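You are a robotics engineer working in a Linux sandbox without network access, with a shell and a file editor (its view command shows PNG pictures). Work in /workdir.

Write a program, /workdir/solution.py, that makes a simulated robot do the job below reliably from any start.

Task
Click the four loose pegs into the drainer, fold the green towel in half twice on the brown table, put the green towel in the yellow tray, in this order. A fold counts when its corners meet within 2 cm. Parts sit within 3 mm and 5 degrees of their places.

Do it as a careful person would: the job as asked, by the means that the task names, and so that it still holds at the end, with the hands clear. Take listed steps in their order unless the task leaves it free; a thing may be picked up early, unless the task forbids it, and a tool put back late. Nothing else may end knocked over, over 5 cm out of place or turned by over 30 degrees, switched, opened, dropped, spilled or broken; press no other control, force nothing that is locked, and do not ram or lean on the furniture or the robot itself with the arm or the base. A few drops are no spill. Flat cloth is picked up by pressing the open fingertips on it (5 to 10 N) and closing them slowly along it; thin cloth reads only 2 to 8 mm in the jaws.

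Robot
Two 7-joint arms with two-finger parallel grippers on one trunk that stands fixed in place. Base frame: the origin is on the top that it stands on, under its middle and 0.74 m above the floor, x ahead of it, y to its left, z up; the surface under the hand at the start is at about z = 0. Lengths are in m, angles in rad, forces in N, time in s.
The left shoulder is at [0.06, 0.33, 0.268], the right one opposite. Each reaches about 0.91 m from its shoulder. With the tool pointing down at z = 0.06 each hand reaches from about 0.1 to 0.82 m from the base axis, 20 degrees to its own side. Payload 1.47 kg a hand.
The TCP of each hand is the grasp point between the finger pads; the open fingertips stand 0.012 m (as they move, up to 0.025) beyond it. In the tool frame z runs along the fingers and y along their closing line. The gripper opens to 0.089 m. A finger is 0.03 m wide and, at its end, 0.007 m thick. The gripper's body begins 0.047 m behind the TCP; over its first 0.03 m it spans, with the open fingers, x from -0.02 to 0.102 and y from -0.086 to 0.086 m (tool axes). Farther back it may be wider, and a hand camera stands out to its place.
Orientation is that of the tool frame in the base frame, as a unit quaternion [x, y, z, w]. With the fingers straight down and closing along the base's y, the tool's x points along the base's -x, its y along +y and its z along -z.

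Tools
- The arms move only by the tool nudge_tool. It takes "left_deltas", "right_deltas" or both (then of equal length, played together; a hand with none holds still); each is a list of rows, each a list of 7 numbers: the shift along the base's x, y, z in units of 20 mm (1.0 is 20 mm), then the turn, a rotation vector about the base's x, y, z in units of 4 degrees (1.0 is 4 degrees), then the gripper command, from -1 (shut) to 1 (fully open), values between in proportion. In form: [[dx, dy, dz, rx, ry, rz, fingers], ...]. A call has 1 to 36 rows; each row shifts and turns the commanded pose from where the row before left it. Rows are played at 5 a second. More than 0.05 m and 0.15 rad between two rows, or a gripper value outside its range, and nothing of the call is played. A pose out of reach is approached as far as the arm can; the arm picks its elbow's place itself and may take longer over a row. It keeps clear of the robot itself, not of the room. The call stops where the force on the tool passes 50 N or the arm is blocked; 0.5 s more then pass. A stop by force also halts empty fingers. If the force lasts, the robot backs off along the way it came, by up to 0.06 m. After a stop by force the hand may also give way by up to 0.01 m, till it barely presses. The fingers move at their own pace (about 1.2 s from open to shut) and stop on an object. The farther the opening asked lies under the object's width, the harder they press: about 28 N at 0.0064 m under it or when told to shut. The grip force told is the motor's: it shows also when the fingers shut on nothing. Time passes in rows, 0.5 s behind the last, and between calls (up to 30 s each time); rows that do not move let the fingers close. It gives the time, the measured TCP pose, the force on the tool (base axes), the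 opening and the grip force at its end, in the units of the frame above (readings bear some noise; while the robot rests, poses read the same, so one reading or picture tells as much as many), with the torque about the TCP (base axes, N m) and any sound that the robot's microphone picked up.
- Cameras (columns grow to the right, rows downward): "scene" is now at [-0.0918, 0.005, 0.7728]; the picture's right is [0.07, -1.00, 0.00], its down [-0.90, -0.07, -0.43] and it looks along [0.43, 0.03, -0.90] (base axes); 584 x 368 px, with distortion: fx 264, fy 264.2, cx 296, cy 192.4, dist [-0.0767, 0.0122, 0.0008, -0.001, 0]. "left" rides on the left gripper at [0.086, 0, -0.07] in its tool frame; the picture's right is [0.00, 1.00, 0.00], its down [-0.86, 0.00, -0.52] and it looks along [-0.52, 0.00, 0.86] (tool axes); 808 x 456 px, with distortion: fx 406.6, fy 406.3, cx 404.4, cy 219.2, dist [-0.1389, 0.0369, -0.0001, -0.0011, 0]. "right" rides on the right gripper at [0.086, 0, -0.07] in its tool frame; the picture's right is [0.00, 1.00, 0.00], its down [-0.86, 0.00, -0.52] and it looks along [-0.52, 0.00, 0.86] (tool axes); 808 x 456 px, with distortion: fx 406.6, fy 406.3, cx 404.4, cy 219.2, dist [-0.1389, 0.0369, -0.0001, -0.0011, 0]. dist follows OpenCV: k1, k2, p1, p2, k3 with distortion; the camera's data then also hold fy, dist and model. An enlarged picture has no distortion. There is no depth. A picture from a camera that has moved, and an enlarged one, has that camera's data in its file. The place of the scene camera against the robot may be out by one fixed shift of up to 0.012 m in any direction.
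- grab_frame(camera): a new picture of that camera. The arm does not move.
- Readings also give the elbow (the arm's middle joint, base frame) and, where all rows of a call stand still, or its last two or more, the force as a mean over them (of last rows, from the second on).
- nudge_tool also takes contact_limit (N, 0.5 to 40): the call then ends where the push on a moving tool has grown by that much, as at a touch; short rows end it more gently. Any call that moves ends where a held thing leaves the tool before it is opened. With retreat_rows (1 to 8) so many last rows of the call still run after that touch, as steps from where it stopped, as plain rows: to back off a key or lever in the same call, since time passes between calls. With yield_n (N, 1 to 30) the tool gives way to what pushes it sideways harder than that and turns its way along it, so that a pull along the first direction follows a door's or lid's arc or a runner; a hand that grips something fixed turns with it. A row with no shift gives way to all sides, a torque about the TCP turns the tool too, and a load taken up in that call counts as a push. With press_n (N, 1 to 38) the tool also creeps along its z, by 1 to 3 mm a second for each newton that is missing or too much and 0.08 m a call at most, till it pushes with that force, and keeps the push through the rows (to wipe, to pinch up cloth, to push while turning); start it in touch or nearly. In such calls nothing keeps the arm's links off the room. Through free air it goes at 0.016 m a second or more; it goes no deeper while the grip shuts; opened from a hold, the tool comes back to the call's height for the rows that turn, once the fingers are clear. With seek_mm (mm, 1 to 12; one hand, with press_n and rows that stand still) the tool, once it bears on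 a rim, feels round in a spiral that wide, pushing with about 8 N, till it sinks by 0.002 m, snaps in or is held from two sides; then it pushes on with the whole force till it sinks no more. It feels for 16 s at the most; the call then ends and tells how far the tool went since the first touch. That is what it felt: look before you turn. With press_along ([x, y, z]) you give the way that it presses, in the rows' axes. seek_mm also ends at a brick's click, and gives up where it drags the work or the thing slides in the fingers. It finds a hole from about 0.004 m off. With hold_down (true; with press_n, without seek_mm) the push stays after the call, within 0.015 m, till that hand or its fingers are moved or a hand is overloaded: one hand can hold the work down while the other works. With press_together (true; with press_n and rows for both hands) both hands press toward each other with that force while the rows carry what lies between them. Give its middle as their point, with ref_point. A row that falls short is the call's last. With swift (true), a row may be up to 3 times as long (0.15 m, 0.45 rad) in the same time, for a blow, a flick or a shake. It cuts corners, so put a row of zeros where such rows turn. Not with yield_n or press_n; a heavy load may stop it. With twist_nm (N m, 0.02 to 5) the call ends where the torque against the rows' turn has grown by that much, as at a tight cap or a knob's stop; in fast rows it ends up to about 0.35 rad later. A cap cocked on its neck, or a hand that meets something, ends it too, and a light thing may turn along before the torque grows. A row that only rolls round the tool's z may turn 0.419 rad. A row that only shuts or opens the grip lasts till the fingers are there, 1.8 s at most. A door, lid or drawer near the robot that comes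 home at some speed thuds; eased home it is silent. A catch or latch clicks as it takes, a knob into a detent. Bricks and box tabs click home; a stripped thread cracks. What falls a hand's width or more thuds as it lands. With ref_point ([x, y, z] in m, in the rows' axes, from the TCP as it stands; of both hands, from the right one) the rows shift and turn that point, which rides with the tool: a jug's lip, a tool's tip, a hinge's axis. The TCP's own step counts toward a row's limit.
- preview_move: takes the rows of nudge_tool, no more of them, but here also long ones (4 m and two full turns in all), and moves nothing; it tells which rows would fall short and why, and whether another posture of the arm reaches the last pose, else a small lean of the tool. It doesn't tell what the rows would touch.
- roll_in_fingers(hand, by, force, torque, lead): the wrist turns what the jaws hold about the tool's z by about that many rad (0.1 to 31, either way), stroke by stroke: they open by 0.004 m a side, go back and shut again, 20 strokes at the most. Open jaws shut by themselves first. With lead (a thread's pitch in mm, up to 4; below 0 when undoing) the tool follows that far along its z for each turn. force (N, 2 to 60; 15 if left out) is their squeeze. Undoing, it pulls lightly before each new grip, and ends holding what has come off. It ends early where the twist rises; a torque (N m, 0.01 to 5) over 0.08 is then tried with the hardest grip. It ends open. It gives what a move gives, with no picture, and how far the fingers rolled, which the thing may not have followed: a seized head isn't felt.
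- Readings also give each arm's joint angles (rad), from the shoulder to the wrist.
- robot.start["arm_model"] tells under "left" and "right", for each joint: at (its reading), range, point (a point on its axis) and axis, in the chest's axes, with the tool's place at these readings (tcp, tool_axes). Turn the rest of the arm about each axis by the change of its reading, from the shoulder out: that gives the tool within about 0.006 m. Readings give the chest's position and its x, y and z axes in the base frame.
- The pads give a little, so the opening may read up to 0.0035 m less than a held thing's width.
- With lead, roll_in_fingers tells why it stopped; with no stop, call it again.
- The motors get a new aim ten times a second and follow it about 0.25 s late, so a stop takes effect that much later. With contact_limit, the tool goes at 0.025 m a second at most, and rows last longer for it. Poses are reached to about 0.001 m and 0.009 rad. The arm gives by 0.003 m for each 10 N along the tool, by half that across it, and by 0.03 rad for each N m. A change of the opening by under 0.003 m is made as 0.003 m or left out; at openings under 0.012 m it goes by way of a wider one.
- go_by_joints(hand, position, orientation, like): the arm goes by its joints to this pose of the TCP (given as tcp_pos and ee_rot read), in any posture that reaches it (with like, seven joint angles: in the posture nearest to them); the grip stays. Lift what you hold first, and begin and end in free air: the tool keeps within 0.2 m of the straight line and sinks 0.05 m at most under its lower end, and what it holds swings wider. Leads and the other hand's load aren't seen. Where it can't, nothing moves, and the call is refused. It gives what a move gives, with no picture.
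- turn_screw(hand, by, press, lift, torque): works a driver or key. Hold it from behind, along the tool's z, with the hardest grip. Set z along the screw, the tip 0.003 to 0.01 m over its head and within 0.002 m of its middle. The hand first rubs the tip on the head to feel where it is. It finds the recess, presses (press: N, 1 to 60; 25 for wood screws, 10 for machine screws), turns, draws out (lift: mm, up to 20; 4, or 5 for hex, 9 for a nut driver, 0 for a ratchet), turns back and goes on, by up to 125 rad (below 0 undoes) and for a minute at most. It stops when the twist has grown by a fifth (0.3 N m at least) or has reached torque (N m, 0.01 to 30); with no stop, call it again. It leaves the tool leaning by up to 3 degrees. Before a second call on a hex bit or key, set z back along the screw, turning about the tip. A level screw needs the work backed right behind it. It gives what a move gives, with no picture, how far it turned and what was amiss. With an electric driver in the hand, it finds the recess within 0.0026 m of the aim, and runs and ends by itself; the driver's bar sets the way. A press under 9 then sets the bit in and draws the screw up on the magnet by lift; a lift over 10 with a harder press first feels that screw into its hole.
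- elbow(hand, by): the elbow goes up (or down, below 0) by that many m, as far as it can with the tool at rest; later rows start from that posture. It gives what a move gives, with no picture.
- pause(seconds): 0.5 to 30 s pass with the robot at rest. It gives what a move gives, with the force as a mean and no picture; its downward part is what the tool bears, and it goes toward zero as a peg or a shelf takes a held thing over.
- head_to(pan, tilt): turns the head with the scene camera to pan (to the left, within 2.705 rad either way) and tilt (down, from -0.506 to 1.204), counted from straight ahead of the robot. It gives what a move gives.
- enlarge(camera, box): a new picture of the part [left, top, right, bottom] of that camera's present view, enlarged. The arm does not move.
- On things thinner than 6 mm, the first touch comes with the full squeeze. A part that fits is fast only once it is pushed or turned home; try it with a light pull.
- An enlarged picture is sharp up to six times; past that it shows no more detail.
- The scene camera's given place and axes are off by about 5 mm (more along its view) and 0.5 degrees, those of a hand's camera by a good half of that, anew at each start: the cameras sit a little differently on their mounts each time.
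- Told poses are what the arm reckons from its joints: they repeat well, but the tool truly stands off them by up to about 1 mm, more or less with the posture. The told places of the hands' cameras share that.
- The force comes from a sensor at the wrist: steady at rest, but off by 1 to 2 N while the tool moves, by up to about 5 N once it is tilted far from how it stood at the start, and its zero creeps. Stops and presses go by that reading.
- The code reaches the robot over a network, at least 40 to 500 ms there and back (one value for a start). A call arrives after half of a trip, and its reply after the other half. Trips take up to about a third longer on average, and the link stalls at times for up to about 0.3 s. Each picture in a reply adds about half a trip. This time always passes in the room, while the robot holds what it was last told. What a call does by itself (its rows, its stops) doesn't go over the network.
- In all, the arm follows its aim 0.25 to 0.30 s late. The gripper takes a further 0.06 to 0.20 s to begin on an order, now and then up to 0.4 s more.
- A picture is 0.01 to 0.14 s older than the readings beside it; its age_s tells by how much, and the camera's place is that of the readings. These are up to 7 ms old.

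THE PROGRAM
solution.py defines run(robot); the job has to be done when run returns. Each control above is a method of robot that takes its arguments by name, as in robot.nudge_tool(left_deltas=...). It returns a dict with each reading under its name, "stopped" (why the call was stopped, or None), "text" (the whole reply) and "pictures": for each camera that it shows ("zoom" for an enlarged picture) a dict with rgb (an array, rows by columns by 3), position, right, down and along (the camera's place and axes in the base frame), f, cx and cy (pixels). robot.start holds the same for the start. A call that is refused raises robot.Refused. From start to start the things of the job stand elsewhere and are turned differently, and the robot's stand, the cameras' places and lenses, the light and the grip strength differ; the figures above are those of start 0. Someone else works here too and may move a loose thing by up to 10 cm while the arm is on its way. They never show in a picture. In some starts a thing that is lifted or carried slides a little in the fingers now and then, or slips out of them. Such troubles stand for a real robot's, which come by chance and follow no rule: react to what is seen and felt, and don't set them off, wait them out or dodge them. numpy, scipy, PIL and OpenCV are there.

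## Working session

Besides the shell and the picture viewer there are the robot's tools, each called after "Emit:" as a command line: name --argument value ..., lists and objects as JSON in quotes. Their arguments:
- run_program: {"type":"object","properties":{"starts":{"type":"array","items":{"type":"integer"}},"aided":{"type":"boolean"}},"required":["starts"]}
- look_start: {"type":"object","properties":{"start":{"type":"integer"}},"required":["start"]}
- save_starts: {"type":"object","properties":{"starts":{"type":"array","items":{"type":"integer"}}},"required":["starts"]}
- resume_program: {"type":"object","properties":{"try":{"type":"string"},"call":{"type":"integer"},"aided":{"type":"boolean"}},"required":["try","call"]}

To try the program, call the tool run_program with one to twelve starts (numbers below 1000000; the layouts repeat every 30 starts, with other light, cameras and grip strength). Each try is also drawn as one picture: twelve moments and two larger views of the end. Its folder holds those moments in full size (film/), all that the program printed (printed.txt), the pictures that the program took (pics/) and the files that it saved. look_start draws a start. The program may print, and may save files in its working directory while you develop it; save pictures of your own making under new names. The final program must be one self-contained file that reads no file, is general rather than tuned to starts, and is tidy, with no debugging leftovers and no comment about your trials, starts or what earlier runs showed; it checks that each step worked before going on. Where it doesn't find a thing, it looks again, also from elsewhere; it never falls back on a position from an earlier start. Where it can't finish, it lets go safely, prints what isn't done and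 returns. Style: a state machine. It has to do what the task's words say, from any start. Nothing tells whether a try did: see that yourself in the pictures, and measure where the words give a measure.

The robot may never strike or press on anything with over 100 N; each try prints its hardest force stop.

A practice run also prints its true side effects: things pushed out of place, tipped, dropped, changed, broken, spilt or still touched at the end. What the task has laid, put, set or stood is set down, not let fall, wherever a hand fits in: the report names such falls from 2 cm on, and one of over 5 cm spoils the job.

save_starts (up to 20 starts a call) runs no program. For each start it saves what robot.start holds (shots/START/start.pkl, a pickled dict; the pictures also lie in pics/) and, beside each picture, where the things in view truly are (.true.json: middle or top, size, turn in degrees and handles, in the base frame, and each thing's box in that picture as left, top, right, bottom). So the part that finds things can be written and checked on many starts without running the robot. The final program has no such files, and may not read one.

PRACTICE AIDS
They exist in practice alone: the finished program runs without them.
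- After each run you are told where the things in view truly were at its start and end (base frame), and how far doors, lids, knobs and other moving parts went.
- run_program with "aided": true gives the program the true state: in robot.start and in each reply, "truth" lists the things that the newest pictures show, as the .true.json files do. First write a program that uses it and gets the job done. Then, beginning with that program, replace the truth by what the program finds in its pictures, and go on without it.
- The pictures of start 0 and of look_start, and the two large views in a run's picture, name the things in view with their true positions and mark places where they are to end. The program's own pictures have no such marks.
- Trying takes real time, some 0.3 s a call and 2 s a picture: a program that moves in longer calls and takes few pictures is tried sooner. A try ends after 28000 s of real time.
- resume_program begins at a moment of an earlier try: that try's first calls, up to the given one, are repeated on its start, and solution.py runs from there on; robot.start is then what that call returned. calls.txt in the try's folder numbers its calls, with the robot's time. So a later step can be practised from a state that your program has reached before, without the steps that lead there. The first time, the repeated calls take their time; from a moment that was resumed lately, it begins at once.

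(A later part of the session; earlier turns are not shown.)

```bash
cd /workdir && cat src/40_towel.py src/30_things.py
```

```text
# ---------------------------------------------------------------- seeing the towel
TOWEL = np.array([0.37, 0.272])
STRIPE_PITCH, STRIPE_WIDTH = 0.068, 0.010       # the pale stripes run along the towel's length
FRINGE = 0.0025                                 # the towel looks this much larger all round
# A pinch leaves a crease, and one near a corner would make the corner stand up. So the towel is
# taken by a ridge that meets a short edge this far from the corner, or that points at the corner.
HEM_ALONG, HEM_INSIDE, NOSE_INSIDE = 0.054, 0.016, 0.045
Corner = namedtuple("Corner", "tip inward angle")
# az: from the ridge's outer end into the cloth; square: for one on a short edge, the corner as it would lie if flat
Ridge = namedtuple("Ridge", "xy az square", defaults=(None,))


def disc(radius):
    cells = int(round(radius))
    return cv2.getStructuringElement(cv2.MORPH_ELLIPSE, (2 * cells + 1, 2 * cells + 1))


def stripe_side(guess, middle):
    """The place nearest to a guess that lies within the stripe with that middle."""
    return np.clip(guess, middle - STRIPE_WIDTH / 2, middle + STRIPE_WIDTH / 2)


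class Cloth:
    """The towel's outline on the table as one view shows it: its green, and the pale stripes next to that."""

    def __init__(self, view, low, high, step=0.0015, z=0.002):
        self.view = view
        self.grid = grid = Grid(low, high, step)
        pixels = view.project(grid.level(z))
        self.seen = view.shows(pixels, 1)
        red, green, blue = (sample(plane, pixels) for plane in view.colours)
        tint = (green - red) / (green + red + 10)
        core = (tint > 0.06) & (green > 1.08 * blue) & (green > 22)
        core = cv2.morphologyEx(core.astype(np.uint8), cv2.MORPH_OPEN, disc(0.002 / step))
        beyond = cv2.distanceTransform(1 - core, cv2.DIST_L2, 3) * step
        wood = tint[(beyond < 0.06) & (tint < -0.06) & (blue > 0.35 * green)]
        pale = (tint > (0.52 * np.median(wood) if wood.size else -0.06)) & (blue > 0.52 * green) & (green > 45)
        mask = (core | (pale & (beyond < 0.016))).astype(np.uint8)
        mask = cv2.morphologyEx(cv2.morphologyEx(mask, cv2.MORPH_CLOSE, disc(0.002 / step)), cv2.MORPH_OPEN, disc(1))
        outline = max(cv2.findContours(mask, cv2.RETR_EXTERNAL, cv2.CHAIN_APPROX_NONE)[0], key=cv2.contourArea,
                      default=np.zeros((1, 1, 2), np.int32))
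        self.mask = cv2.drawContours(np.zeros_like(mask), [outline], 0, 1, cv2.FILLED)
        plain = np.median(tint[core > 0]) if core.any() else 1.0
        self.stripes = (np.clip(1.4 - 2 * tint / plain, 0, 1) * self.mask).astype(np.float32)
        self.cells = outline[:, 0]
        self.outline = grid.place(self.cells)
        self.true_edge = ndimage.binary_erosion(self.seen, iterations=3)[self.cells[:, 1], self.cells[:, 0]]
        self.area = self.mask.sum() * step ** 2

    def covers(self, xy):
        return sample(self.mask, self.grid.cell(xy)) > 0

    def gap(self, xy):
        """How far a place lies outside the towel."""
        return 0.0 if self.covers(xy) else float(np.linalg.norm(self.outline - xy, axis=1).min())

    def box(self, part, yaw):
        """The smallest rectangle round a part of the outline, its first side the one that is nearer to that yaw."""
        centre, size, angle = cv2.minAreaRect(self.outline[part].astype(np.float32))
        quarters = int(np.round((yaw - np.radians(angle)) / (np.pi / 2)))
        return Box(np.array(centre), np.radians(angle + 90 * quarters), np.roll(size, quarters))

    def corners(self, radius=0.03, widest=np.radians(150)):
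        """The outline's corners, the sharpest first."""
        kernel = disc(radius / self.grid.step).astype(np.float32)
        offsets = np.arange(len(kernel), dtype=np.float32) - len(kernel) // 2
        columns, rows = self.cells.T

        def summed(weights, image):
            return cv2.filter2D(image.astype(np.float32), -1, weights, borderType=cv2.BORDER_CONSTANT)[rows, columns]

        angles = 2 * np.pi * summed(kernel / kernel.sum(), self.mask | ~self.seen)
        inward = np.arctan2(summed(kernel * offsets[:, None], self.mask), summed(kernel * offsets, self.mask))
        found = []
        for k in np.argsort(angles)[:np.sum(angles < widest)]:
            near = np.linalg.norm(self.outline - self.outline[k], axis=1) < 0.6 * radius
            if angles[k] <= angles[near].min() and not near[found].any():
                found.append(k)
        return [Corner(self.outline[k], float(inward[k]), float(angles[k])) for k in found]

    def far_edge(self):
        """The straight edge that faces away from the robot, as a Box that points left; no length if there is none."""
        rows = self.mask.any(1)
        far = np.stack([np.where(self.mask, self.grid.xy[..., 0], -1.0).max(1), self.grid.xy[:, 0, 1]], 1)[rows]
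        yaws = np.radians(np.arange(68, 112.1, 0.5))
        depths = across(direction(yaws)) @ far.T
        on_edge = np.abs(depths - np.median(depths, 1, keepdims=True)) < 0.005
        points = far[on_edge[on_edge.sum(1).argmax()]]
        if len(points) < 10:
            return Box(far.mean(0), np.pi / 2, np.zeros(2))
        frame = Box(points.mean(0), np.pi / 2 - np.arctan(np.polyfit(points[:, 1], points[:, 0], 1)[0]), None)
        runs, depths = frame.local(self.outline).T
        runs = runs[depths < 0.09]
        return Box(frame.place(((runs.min() + runs.max()) / 2, 0.0)), frame.yaw,
                   np.array([np.ptp(runs), len(points) * self.grid.step / np.sin(frame.yaw)]))

    def edge(self, start, along, inward, band, reach=0.025):
        """How far inward of a line the outline runs, over a band along the line; nan if it isn't seen there."""
        points = self.outline[self.true_edge] - start
        run, depth = points @ along, points @ inward
        depth = depth[(run > band[0]) & (run < band[1]) & (np.abs(depth) < reach)]
        return float(np.median(depth)) if len(depth) * self.grid.step > 0.4 * (band[1] - band[0]) else np.nan

    def profile(self, image, start, along, inward, runs, depths):
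        """For each run along a line: a map's mean over the depths inward of it."""
        places = start + np.asarray(runs)[:, None, None] * along + np.asarray(depths)[:, None] * inward
        return sample(image.astype(np.float32), self.grid.cell(places)).mean(1)

    def stripe(self, start, along, inward, low, high):
        """How far along a short edge a stripe meets it, between low and high; nan if none does."""
        runs = np.arange(low, high, 0.001)
        pale = ndimage.uniform_filter1d(self.profile(self.stripes, start, along, inward, runs,
                                                     np.linspace(0.006, 0.036, 11)), 5)
        band = (np.abs(runs - runs[pale.argmax()]) < STRIPE_WIDTH) & (pale > 0.5 * pale.max())
        return float(runs[band].mean()) if pale.max() > 0.6 else np.nan

    def stripe_run(self, within=None):
        """The stripes' direction (in a Box, if one is given), and from 0 to 1 how well they agree on it."""
        pale = cv2.GaussianBlur(self.stripes, (0, 0), 0.002 / self.grid.step)
        inside = cv2.erode(self.mask, disc(0.006 / self.grid.step)) > 0
        if within is not None:
            inside &= within.outside(self.grid.xy) < 0
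        doubled = -(cv2.Sobel(pale, -1, 1, 0) + 1j * cv2.Sobel(pale, -1, 0, 1))[inside] ** 2
        return float(np.angle(doubled.sum()) / 2 % np.pi), float(np.abs(doubled.sum()) / (np.abs(doubled).sum() + 1e-9))

    def hem_ridge(self, corner):
        """The ridge on a corner's short edge, if that lies flat and free up to its first stripe; else None."""
        index = np.linalg.norm(self.outline - corner.tip, axis=1).argmin()
        runs = np.arange(-0.04, 0.09, 0.001)
        for way in (1, -1):
            points = self.outline[(index + way * np.arange(1 + len(self.outline) // 2)) % len(self.outline)]
            away = np.maximum.accumulate(np.linalg.norm(points - points[0], axis=1))
            part = points[(away > 0.022) & (away < 0.078)]
            if len(part) < 10:
                continue
            _, spreads, (along, _) = np.linalg.svd(part - part.mean(0), full_matrices=False)
            along = along * np.sign(along @ (part[-1] - points[0]))
            inward = across(along) * np.sign(across(along) @ direction(corner.inward))
            start = part.mean(0) + along * ((points[0] - part.mean(0)) @ along)
            stripe = self.stripe(start, along, inward, 0.03, 0.088)
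            between = (runs > stripe - 0.045) & (runs < stripe - 0.012)
            pale, covered = (self.profile(image, start, along, inward, runs, np.linspace(low, 0.038, 9))
                             for image, low in ((self.stripes, 0.006), (self.mask, 0.028)))
            if (between.any() and spreads[1] / np.sqrt(len(part)) < 0.002 and pale[between].mean() < 0.2
                    and covered[between].min() > 0.5):
                long_edge = stripe_side(runs[covered > 0.5][0] + FRINGE + STRIPE_PITCH, stripe) - STRIPE_PITCH
                square = Corner(start + long_edge * along, heading(along + inward), np.pi / 2)
                return Ridge(square.tip + HEM_ALONG * along + HEM_INSIDE * inward, heading(inward), square)
        return None

    def nose_ridge(self, corner):
        """A ridge that points at a corner, in the middle of the cloth behind it."""
        offsets = self.grid.xy[self.mask > 0] - corner.tip
        behind = offsets[np.abs(np.linalg.norm(offsets, axis=1) - NOSE_INSIDE) < 0.01]
        inward = unit(behind.mean(0)) if len(behind) else direction(corner.inward)
        return Ridge(corner.tip + NOSE_INSIDE * inward, heading(inward))

    def ridge(self, corner):
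        return self.hem_ridge(corner) or self.nose_ridge(corner)

    def missing(self, ridge):
        """How far short the corner by a ridge ends; infinite unless the ridge is on a short edge."""
        return self.gap(ridge.square.tip) if ridge.square else np.inf


def cloth_near(view, xy, reach, z=0.002):
    """The towel round a place in a close view, taken to lie at that height."""
    return Cloth(view, xy - reach, xy + reach, 0.001, z)
# ---------------------------------------------------------------- finding the rigid things
TABLE_SIZE = np.array([0.69, 1.29])
TRAY_SIZE, TRAY_RIM, TRAY_FLOOR = np.array([0.26, 0.20]), 0.022, 0.004
PLATE_SIZE, PLATE_TOP, RACK_SIZE = np.array([0.17, 0.115]), 0.012, np.array([0.135, 0.08])
SOCKETS = np.array([(x, y) for x in (-0.056, 0.0, 0.056) for y in (-0.0288, 0.0288)])
SOCKET_RIM, SOCKET_RADIUS = 0.0315, 0.0095
BLOCK_SIZE, BLOCK_TOP = np.array([0.09, 0.09]), 0.02
SLOTS = np.array(list(itertools.product((-0.025, 0.025), repeat=2)))
PEG_LENGTH, COLLAR_RADIUS = 0.095, 0.009
ROOM = ((-0.15, -0.95), (0.72, 0.95))


class Box(namedtuple("Box", "centre yaw size")):
    """A rectangle on the table."""

    def place(self, local):
        return self.centre + np.asarray(local) @ np.array([direction(self.yaw), across(direction(self.yaw))])

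    def local(self, xy):
        return (np.asarray(xy)[..., :2] - self.centre) @ np.array([direction(self.yaw), across(direction(self.yaw))]).T

    def outside(self, xy):
        """How far points lie outside it; below zero inside."""
        over = np.abs(self.local(xy)) - self.size / 2
        return np.linalg.norm(np.maximum(over, 0), axis=-1) + np.minimum(over.max(-1), 0)


def placed(poses, points, tangents):
    """An outline given in a thing's own axes, at each of many poses (x, y, yaw)."""
    turns = Rotation.from_rotvec(poses[:, 2:] * UP).as_matrix().transpose(0, 2, 1)
    return points @ turns + at(poses[:, None, :2], 0.0), tangents @ turns


def box_outline(size, z, count):
    shares = np.linspace(-0.42, 0.42, count)
    ways = [(side * np.eye(2)[k], np.eye(2)[1 - k]) for k in (0, 1) for side in (-0.5, 0.5)]
    return (np.array([at((out + share * way) * size, z) for out, way in ways for share in shares]),
            np.array([at(way, 0.0) for _, way in ways for _ in shares]))


def ring_outline(radius, z, count=12):
    spokes = direction(np.arange(count) * 2 * np.pi / count)
    return at(radius * spokes, z), at(across(spokes), 0.0)


def joined(outlines):
    return tuple(np.concatenate(part, -2) for part in zip(*outlines))


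def outline_score(views, outline):
    return lambda poses: np.mean([view.edge_match(*placed(poses, *outline)).mean(-1) for view in views], 0)


def blueness(view):
    red, green, blue = view.colours
    return np.clip(((blue - (red + green) / 2) / (blue + red + 25) - 0.15) / 0.2, 0, 1)


def yellowness(view):
    red, green, blue = view.colours
    hue = (green - blue) / (np.abs(red - blue) + 5)
    return np.clip((hue - 0.6) / 0.1, 0, 1) * (hue < 1.15) * np.clip((green - blue - 45) / 30, 0, 1)


def evidence(views, measure, grid, z):
    return np.max([view.sample(measure(view), grid.level(z)) for view in views], 0)


def best_match(values, grid, pattern, yaws):
    """The pose (x, y, yaw) at which a pattern, a function of a thing's own x and y, best matches a map."""
    reach = Grid((-0.2, -0.2), (0.2, 0.2), grid.step)
    found = []
    for yaw in yaws:
        kernel = pattern(Box(reach.xy.mean((0, 1)), yaw, None).local(reach.xy)).astype(np.float32)
        scores = cv2.filter2D(values, -1, kernel / kernel[kernel > 0].sum(), borderType=cv2.BORDER_CONSTANT)
        _, score, _, cell = cv2.minMaxLoc(scores)
        found.append((score, *grid.place(cell), yaw))
    return np.array(max(found)[1:]), max(found)[0]


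def woodness(view):
    red, green, blue = view.colours
    return ((red > 1.15 * green) & (green > 1.05 * blue) & (red > 60)).astype(np.float32)


def find_table(views):
    """The table's outline: edges with wood on their inner side."""
    outline, within = box_outline(TABLE_SIZE, 0.0, 40), box_outline(TABLE_SIZE - 0.03, 0.0, 40)
    centre = np.zeros(3)
    for axis, low, high in ((1, -0.45, 0.45), (0, 0.0, 0.38), (1, -0.45, 0.45)):
        trials = np.tile(centre, (int((high - low) / 0.0015), 1))
        trials[:, axis] = np.linspace(low, high, len(trials))
        centre = trials[np.argmax(sum((view.edge_match(*placed(trials, *outline))
                                       * view.sample(woodness(view), placed(trials, *within)[0])).mean(-1)
                                      for view in views))]
    return Box(centre[:2], 0.0, TABLE_SIZE)


def find_tray(views, table):
    grid = Grid(*ROOM, 0.005)
    yellow = evidence(views, yellowness, grid, 0.012) * (table.outside(grid.xy) < 0.02)

    def pattern(xy):
        outside = Box(np.zeros(2), 0.0, TRAY_SIZE).outside(xy)
        return (outside < 0) - 1.0 * ((outside > 0.005) & (outside < 0.03))

    pose, filled = best_match(yellow, grid, pattern, np.radians(np.arange(0, 180, 4)))
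    rim = outline_score(views, box_outline(TRAY_SIZE, TRAY_RIM, 12))
    pose, outlined = climb(rim, pose, (0.003, 0.003, 0.025), 3, 5)
    return Box(pose[:2], pose[2], TRAY_SIZE) if filled > 0.4 or (filled > 0.12 and outlined > 0.35) else None


def socket_outline(middle=(0.0, 0.0)):
    points, tangents = joined([ring_outline(SOCKET_RADIUS, SOCKET_RIM), ring_outline(0.0052, SOCKET_RIM - 0.0015, 8),
                               ring_outline(SOCKET_RADIUS, PLATE_TOP, 8)])
    return points + at(middle, 0.0), tangents


def find_drainer(views, table):
    grid = Grid(*ROOM, 0.0025)
    blue = evidence(views, blueness, grid, 0.022) * (table.outside(grid.xy) < 0)

    def pattern(xy):
        nearest = np.linalg.norm(xy[..., None, :] - SOCKETS, axis=-1).min(-1)
        return (nearest < 0.008) - 0.3 * ((nearest > 0.022) & (nearest < 0.03))

    pose, score = best_match(blue, grid, pattern, np.radians(np.arange(0, 180, 5)))
    if score < 0.3:
        return None
    return max((fit_drainer(views, Box(pose[:2] + step * direction(pose[2]), pose[2], PLATE_SIZE))
                for step in np.unique(SOCKETS[:, 0])), key=lambda found: found[1])[0]


def fit_drainer(views, near):
    """The drainer where it lies within a few mm of near, and how well it shows."""
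    outline = joined([box_outline(PLATE_SIZE, PLATE_TOP, 16)] + [socket_outline(middle) for middle in SOCKETS])
    pose, score = climb(outline_score(views, outline), (*near.centre, near.yaw), (0.0015, 0.0015, 0.02), 3, 3)
    return Box(pose[:2], pose[2], PLATE_SIZE), score


def fit_socket(view, near):
    """The middle of an empty socket that lies within a few mm of near, and how well it shows."""
    score = outline_score([view], socket_outline())
    return climb(lambda xy: score(at(xy, 0.0)), near, (0.0006, 0.0006), 3, 8)


def peg_match(view, feet, axes=UP):
    """How well the view shows pegs with their collars' undersides at feet and their shafts along axes."""
    feet, axes = (part[..., None, :] for part in np.broadcast_arrays(feet, axes))
    side = unit(np.cross(axes, view.position - feet))
    front = np.cross(side, axes)

    def arc(height, radius, half, count):
        angles = np.radians(np.linspace(-half, half, count))[:, None]
        return (feet + height * axes + radius * (np.cos(angles) * front + np.sin(angles) * side),
                np.cos(angles) * side - np.sin(angles) * front)

    heights = np.linspace(0.018, 0.088, 7)[:, None]
    shaft = [(feet + heights * axes + sign * (0.0066 - 0.009 * heights) * side, axes + 0 * heights) for sign in (-1, 1)]
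    parts = shaft + [arc(PEG_LENGTH - 0.001, -0.0056, 105, 8), arc(0.004, COLLAR_RADIUS, 100, 6),
                     arc(0.0, COLLAR_RADIUS, 60, 4)]
    return view.edge_match(*joined(parts)).mean(-1)


def fit_peg(views, near, z, reach=0.004):
    """The place of an upright peg with its collar at height z, within reach of near, and how well it shows."""
    return climb(lambda xy: np.mean([peg_match(view, at(xy, z)) for view in views], 0), near,
                 (0.0008, 0.0008), 3, int(reach / 0.0008))


def find_block(view, table, drainer, last_seen):
    """The peg block, the pegs in it (the clearest first) and how well it shows.

    Bright peg tops lead to it, and so do its slots where it was last seen, if it was."""
    grid = Grid(*ROOM, 0.0015)
    top = view.sample(np.log(view.colours[2] + 20), grid.level(BLOCK_TOP + PEG_LENGTH), np.nan)
    spots = np.nan_to_num(cv2.GaussianBlur(top, (0, 0), 2) - cv2.GaussianBlur(top, (0, 0), 4.5))
    spots *= (table.outside(grid.xy) < 0) & (drainer.outside(grid.xy) > 0.01)
    leads = [*grid.place(peaks(spots, 5, 60)), *(last_seen.place(SLOTS) if last_seen else ())]
    leads = sorted((fit_peg([view], xy, BLOCK_TOP, 0.003) for xy in leads), key=lambda lead: -lead[1])[:8]
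    if not leads:
        return None, [], 0.0
    rim = outline_score([view], box_outline(BLOCK_SIZE, BLOCK_TOP, 10))
    hole, hole_run = ring_outline(0.0058, 0.0)

    def slots(poses):
        places = placed(poses, at(SLOTS, BLOCK_TOP), at(SLOTS, 0.0))[0]
        return peg_match(view, places), view.edge_match(places[..., None, :] + hole, hole_run).mean(-1)

    def score(poses):
        return 0.4 * rim(poses) + 0.6 * np.maximum(*slots(poses)).mean(-1)

    yaws = np.radians(np.arange(0, 360, 2.0))
    trials = np.concatenate([at(xy - np.linalg.norm(SLOTS[0]) * direction(yaws + np.pi / 4), yaws) for xy, _ in leads])
    pose, quality = climb(score, trials[score(trials).argmax()], (0.001, 0.001, 0.02), 3)
    block = Box(pose[:2], pose[2], BLOCK_SIZE)
    filled, empty = (part[0] for part in slots(pose[None]))
    return block, [block.place(SLOTS[k]) for k in np.argsort(-filled) if filled[k] > max(empty[k], 0.15)], quality


def socket_freeness(views, middle):
    """From 0 to 1: how much of a socket's blue rim, which a peg's collar would cover, the best view shows."""
    rim = ring_outline(0.0055, SOCKET_RIM)[0] + at(middle, 0.0)
    return max(view.sample(blueness(view), rim).mean() for view in views)
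```

```bash
cd /workdir && cat src/10_camera.py | sed -n 1,164p | grep -n "def climb" -A22; grep -h " tap " runs/06[0-9]_start*/log.txt | head -5; python - <<'E'
import glob,re
import numpy as np
rows=[]
for f in sorted(glob.glob('/workdir/runs/0[5-6][0-9]_start*/log.txt')):
    L=open(f).read().splitlines()
    for i,l in enumerate(L):
        m=re.search(r'tap \[\s*(\S+)\s+(\S+)\s+(\S+?)\s*\](.*)',l)
        if m:
            nxt=[x for x in L[i+1:i+5] if 'press' in x and 'state' not in x]
            rows.append((float(m.group(3))*1000,'snap' in m.group(4),sum('snap' in x for x in nxt)>0,f.split('/')[3]))
rows.sort()
print(len(rows))
for r in rows[:14]: print(r)
print(np.histogram([r[0] for r in rows],np.arange(-2,18,1)))
print([r for r in rows if r[0]<10 and not r[1] and not r[2]])
print([r for r in rows if r[0]>=10])
E
```

```text
151:def climb(score, start, steps, rounds=4, reach=2):
152-    """Maximises score (of an array of parameter sets) on ever finer grids; gives the parameters and their score."""
153-    best, steps = np.array(start, float), np.array(steps, float)
154-    for _ in range(rounds):
155-        trials = best + steps * np.array(list(itertools.product(range(-reach, reach + 1), repeat=len(best))))
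156-        scores = score(trials)
157-        best, steps, reach = trials[scores.argmax()], steps / 2, min(reach, 2)
158-    return best, float(scores.max())
159-
160-
161-def peaks(values, radius, count):
162-    """Cells (column, row) of the highest local maxima of a map."""
163-    rows, columns = np.nonzero((values == ndimage.maximum_filter(values, 2 * radius + 1)) & (values > 0))
164-    return np.stack([columns, rows], 1)[np.argsort(-values[rows, columns])[:count]]
c34 t41 v11 tap [0.0008,0.0012,0.0069] 
c56 t68 v15 tap [0.0009,0.0004,0.0062] 
c78 t95 v19 tap [0.0015,0.0007,0.0055] 
c100 t122 v23 tap [0.0004,0.0006,0.0062] 
c34 t41 v11 tap [0.0004,-0.001,0.0061] 
0
(array([0, 0, 0, 0, 0, 0, 0, 0, 0, 0, 0, 0, 0, 0, 0, 0, 0, 0, 0]), array([-2, -1,  0,  1,  2,  3,  4,  5,  6,  7,  8,  9, 10, 11, 12, 13, 14,
       15, 16, 17]))
[]
[]
```

```bash
cd /workdir && cat dev/pk.py dev/sq.py dev/ed.py dev/c.sh; cat dev/rec.py
```

```text
# rectified top views of the final packets
import sys,glob,re,itertools,numpy as np,cv2
from sv import *
S=load_src()
tiles=[]
for run in sys.argv[1:]:
  for d in sorted(glob.glob(f'/workdir/runs/{run}*')):
    L=[l for l in open(d+'/log.txt') if ' packet ' in l]
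    if not L: continue
    R=recs(d.split('/')[-1])
    for l in L:
        n=int(l.split()[2][1:]); r=R[n]; v=view_of(S,r)
        C=np.array([t['own_corners'] for t in r['truth'] if 'own_corners' in t][0]); sp=max(np.linalg.norm(a-b) for a,b in itertools.combinations(C,2))
        c=C.mean(0)[:2]; s=1 if r['cam']=='left' else -1
        u=np.arange(-0.03,0.07,0.0005); w=np.arange(0.16,-0.02,-0.0005)
        P=np.stack(np.broadcast_arrays(c[0]+w[:,None],c[1]+s*u[None,:],0.008),-1)
        px=v.project(P).astype(np.float32)
        im=cv2.remap(np.ascontiguousarray(v.rgb if hasattr(v,'rgb') else np.stack(v.colours,-1)).astype(np.uint8),px[...,0],px[...,1],cv2.INTER_CUBIC)[...,::-1].copy()
        cv2.putText(im,f'{d[-3:]} {sp*1000:.0f}',(3,15),0,0.55,(0,0,255),2); tiles.append(im)
while len(tiles)%10: tiles.append(tiles[0]*0)
cv2.imwrite('/workdir/view/a.png',np.vstack([np.hstack(tiles[i:i+10]) for i in range(0,len(tiles),10)]))
# sq.py RUN: one line of states per try
import re,glob,sys
for f in sorted(glob.glob(f'/workdir/runs/{sys.argv[1]}*/log.txt')):
    out=[]; on=False
    for l in open(f):
        p=l.split()
        if len(p)<5: continue
        if p[3]=='state':
            on|=p[4] in('make_room','size_up','take_corner')
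            if on: out.append(dict(put_down='PD',fold_once='F1',fold_twice='F2',make_room='room',size_up='SZ',take_corner='C',take_tail='T',open_up='O',take_ear='E').get(p[4],p[4])+(f'[{p[2]}]' if len(sys.argv)>2 else ''))
        elif p[3]=='SETBACK': out.append('!'+'_'.join(p[4:9])+'!')
        elif on and p[3]=='nipped': out.append('w'+'/'.join(f'{float(x)*1000:.1f}' for x in re.search(r' w \((.*?)\)',l)[1].split()))
        elif on and p[3]=='corner': out.append('none' if 'None' in l else 'n' if ' inf ' in l else 'h%d'%round(1000*float(re.search(r'\) (\S+) (true|$)',l)[1])))
        elif on and p[3]=='ironed': out.append('IRON')
        elif on and p[3]=='no': out.append('NOTAIL')
        elif on and p[3]=='far': out.append('f'+('%d'%round(1000*float(re.search(r'\] \((\S+)',l)[1])) if 'true' in l else '?'))
        elif on and p[3]=='outside': out.append('x'+('%d/z%d'%(round(1000*float(re.search(r'\] \((\S+)',l)[1])),round(1000*float(re.search(r'z(\S+)\)',l)[1]))) if 'true' in l else '?'))
        elif on and p[3]=='overhang': out.append(f'o{float(p[4])*1000:.0f}')
        elif on and p[3]=='stretch': out.append(f's{float(p[4])*1000:.0f}')
        elif 'Traceback' in l: out.append('CRASH')
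    print(f.split('/')[-2][9:],' '.join(out))
def sub(f,a,b):
    f='/workdir/'+f; s=open(f).read(); assert s.count(a)==1,(f,a,s.count(a)); open(f,'w').write(s.replace(a,b))
def between(f,a,b,new):
    f='/workdir/'+f; s=open(f).read(); assert s.count(a)==1,(f,a,s.count(a)); i=s.index(a); j=s.index(b,i) if b else len(s); open(f,'w').write(s[:i]+new+s[j:])
cd /workdir; python dev/build.py dev/rec.py dev/x_cloth.py $X; python dev/res.py $R >/dev/null; [ -n "$1" ] && echo "$1" >> solution.py; python -m py_compile solution.py
# development recorder: note() log + every view pickled
import pickle as _pk, os as _os
_log=open('log.txt','w'); _n=[0,0.0,0]; _el=open('elbows.txt','w')
def _fmt(x):
    if isinstance(x,(float,np.floating)): return f'{x:.4g}'
    if isinstance(x,np.ndarray): return np.array2string(x,precision=4,suppress_small=True,separator=',',max_line_width=999).replace(' ','').replace('\n','')
    if isinstance(x,(tuple,list)): return '('+' '.join(_fmt(y) for y in x)+')'
    if isinstance(x,dict): return '{'+' '.join(f'{k}:{_fmt(y)}' for k,y in x.items())+'}'
    return str(x)
def note(*a): print(f'c{_n[2]} t{_n[1]:.0f} v{_n[0]}',*map(_fmt,a),file=_log,flush=True)
_call=Arms.call
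def _rec_call(self,control,**kw):
    _n[2]+=1
    r=_call(self,control,**kw); _n[1]=r.get('t',_n[1])
    if 'left_elbow' in r: print(_n[2],control,*(_fmt(np.round(np.array(r[h+k]),2)) for h in HANDS for k in('_tcp_pos','_elbow','_joint angles')),file=_el,flush=True)
    if r.get('heard') and control!='x': note('heard',r['heard'])
    if r.get('stopped') and 'as much as' not in r['stopped']: note('stopped',r['stopped'])
    if control in('grab_frame','enlarge'):
        _n[0]+=1; cam=kw['camera']; pic=dict(list(r['pictures'].values())[0]); pic['rgb']=cv2.imencode('.jpg',np.ascontiguousarray(pic['rgb']),[cv2.IMWRITE_JPEG_QUALITY,97,cv2.IMWRITE_JPEG_SAMPLING_FACTOR,cv2.IMWRITE_JPEG_SAMPLING_FACTOR_444])[1]
        with open('views.pkl','ab') as f: _pk.dump(dict(n=_n[0],call=_n[2],cam=cam,zoom=control=='enlarge',pic=pic,mount=self.mount.get(cam),tcp={h:self.place(h) for h in HANDS},pose={h:tuple(self.pose(h)) for h in HANDS},w={h:self.opening(h) for h in HANDS},truth=r.get('truth')),f)
    return r
Arms.call=_rec_call
def own_corners(arms):
    return _last.get('own')
_last={}
_call2=Arms.call
def _truth_call(self,control,**kw):
    r=_call2(self,control,**kw)
    for t in r.get('truth') or []:
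        if 'own_corners' in t and control in('grab_frame','enlarge'): _last['own']=np.array(t['own_corners']); _last['t']=t
    return r
Arms.call=_truth_call
def note_truth(arms):
    if 'own' in _last: note('  TRUTH',_last['own'],'open',_last['t'].get('lies_open'),'top',_last['t'].get('top_z'),'tcp',[arms.place(h) for h in HANDS])
def true_near(corner):
    if corner is None or 'own' not in _last: return ''
    d=np.linalg.norm(_last['own'][:,:2]-corner.tip,axis=1); return f'true#{d.argmin()} {d.min()*1000:.0f}mm z{_last["own"][d.argmin(),2]:.3f}'
import time as _tm; _t0=_tm.time()
```

```bash
cd /workdir && python - <<'E'
import glob,re
import numpy as np
rows=[]
for f in sorted(glob.glob('/workdir/runs/0[4-6][0-9]_start*/log.txt')):
    L=open(f).read().splitlines()
    for i,l in enumerate(L):
        m=re.search(r' tap \[(\S+?),(\S+?),(\S+?)\](.*)',l)
        if m:
            nxt=[x for x in L[i+1:i+7] if ' press ' in x]
            rows.append((round(float(m.group(3))*1000,1),'snap' in m.group(4),sum('snap' in x for x in nxt)>0,f.split('/')[3]))
rows.sort()
print(len(rows))
for r in rows[:10]: print(r)
print(np.histogram([r[0] for r in rows],np.arange(-2,18,1))[0])
print([r for r in rows if r[0]<10 and not r[1] and not r[2]])
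print([r for r in rows if r[0]>=10])
E
sed -n 1,60p runs/069_start367/log.txt | cut -c1-150
```

```text
146
(0.8, False, False, '069_start367')
(2.8, False, True, '067_start331')
(4.3, False, True, '066_start315')
(4.6, False, True, '066_start308')
(4.6, False, True, '069_start360')
(4.8, False, True, '067_start344')
(4.9, False, True, '067_start352')
(5.0, False, True, '067_start348')
(5.1, False, True, '067_start352')
(5.2, False, True, '066_start306')
[ 0  0  1  0  1  0  5 35 82 19  1  0  0  0  0  0  2  0  0]
[(0.8, False, False, '069_start367')]
[(14.1, False, False, '069_start367'), (14.5, False, False, '069_start367')]
c0 t0 v0 state begin 0
c3 t8 v0 state survey 5
c10 t11 v5 state count_sockets 16
c16 t18 v7 drainer 0.4242 [-0.0004,0.0022]
c16 t18 v7 freeness [0.,0.,1.,1.,0.92,1.]
c16 t18 v7 state fetch_peg 24
c19 t21 v8 block 0.5447 4
c22 t22 v9 peg [0.4521,-0.3481] 0.52 -15
c26 t30 v9 state aim_peg 38
c29 t33 v10 drainer 0.3996 [0.,0.]
c32 t35 v11 socket [0.2253,-0.4834] 0.4784 held 0.0915 0
c32 t35 v11 state enter_socket 44
c34 t38 v11 tap [0.0015,-0.0016,0.0145] 
c37 t43 v11 tap [0.0039,-0.0037,0.0141] 
c40 t47 v11 tap [-0.001,0.0013,0.0008] 
c40 t47 v11 state seat_peg 58
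c41 t49 v11 press 17 [0.0025,-0.0031,0.0008] 
c42 t51 v11 press 23 [0.0001,-0.0004,-0.0035] 
c45 t55 v11 state press_peg 67
c48 t56 v12 standing [0.2273,-0.4833] 0.08956
c48 t56 v12 SETBACK the peg does not stand in its socket
c48 t56 v12 state clear_peg_hand 69
c49 t56 v13   TRUTH [[0.352,-0.132,0.001],[0.265,-0.118,0.001],[0.126,-0.191,0.001],[0.234,-0.13,0.033]] open 0.18 top 0.063 tcp ([0.4202,0.28,0.38] [
c51 t58 v13 state survey 71
c60 t66 v18 state fetch_peg 86
c63 t71 v19 block 0.583 3
c66 t73 v20 peg [0.4084,-0.3222] 0.4406 -15
c70 t80 v20 state aim_peg 98
c73 t82 v21 drainer 0.3967 [-0.0004,0.0026]
c76 t84 v22 socket [0.2256,-0.4837] 0.4839 held 0.09225 0
c76 t84 v22 state enter_socket 108
c78 t88 v22 tap [0.0003,-0.0003,0.006] 
c78 t88 v22 state seat_peg 114
c79 t90 v22 heard snap
c79 t90 v22 press 17 [0.0021,-0.0014,0.] snap
c82 t94 v22 state next_peg 123
c82 t94 v22 state fetch_peg 123
c85 t97 v23 block 0.6299 2
c88 t100 v24 peg [0.4252,-0.3906] 0.5049 -15
c92 t106 v24 state aim_peg 141
c95 t108 v25 drainer 0.3534 [-0.0004,-0.0004]
c98 t111 v26 socket [0.2255,-0.4254] 0.4237 held 0.092 0
c98 t111 v26 state enter_socket 148
c100 t115 v26 tap [0.0014,-0.0012,0.0054] 
c100 t115 v26 state seat_peg 155
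c101 t117 v26 heard snap
c101 t117 v26 press 17 [0.0014,-0.0014,0.] snap
c104 t121 v26 state next_peg 164
c104 t121 v26 state fetch_peg 164
c107 t123 v27 block 0.6893 1
c110 t126 v28 peg [0.3825,-0.3647] 0.4897 -15
c114 t133 v28 state aim_peg 178
c117 t135 v29 drainer 0.3131 [0.,0.]
c120 t137 v30 socket [0.2813,-0.4832] 0.4547 held 0.092 0
c120 t137 v30 state enter_socket 185
c122 t141 v30 tap [0.001,-0.0006,0.0058] 
c122 t141 v30 state seat_peg 190
c123 t143 v30 heard snap
c123 t143 v30 press 17 [0.0023,-0.0008,0.0001] snap
c126 t147 v30 state next_peg 199
```

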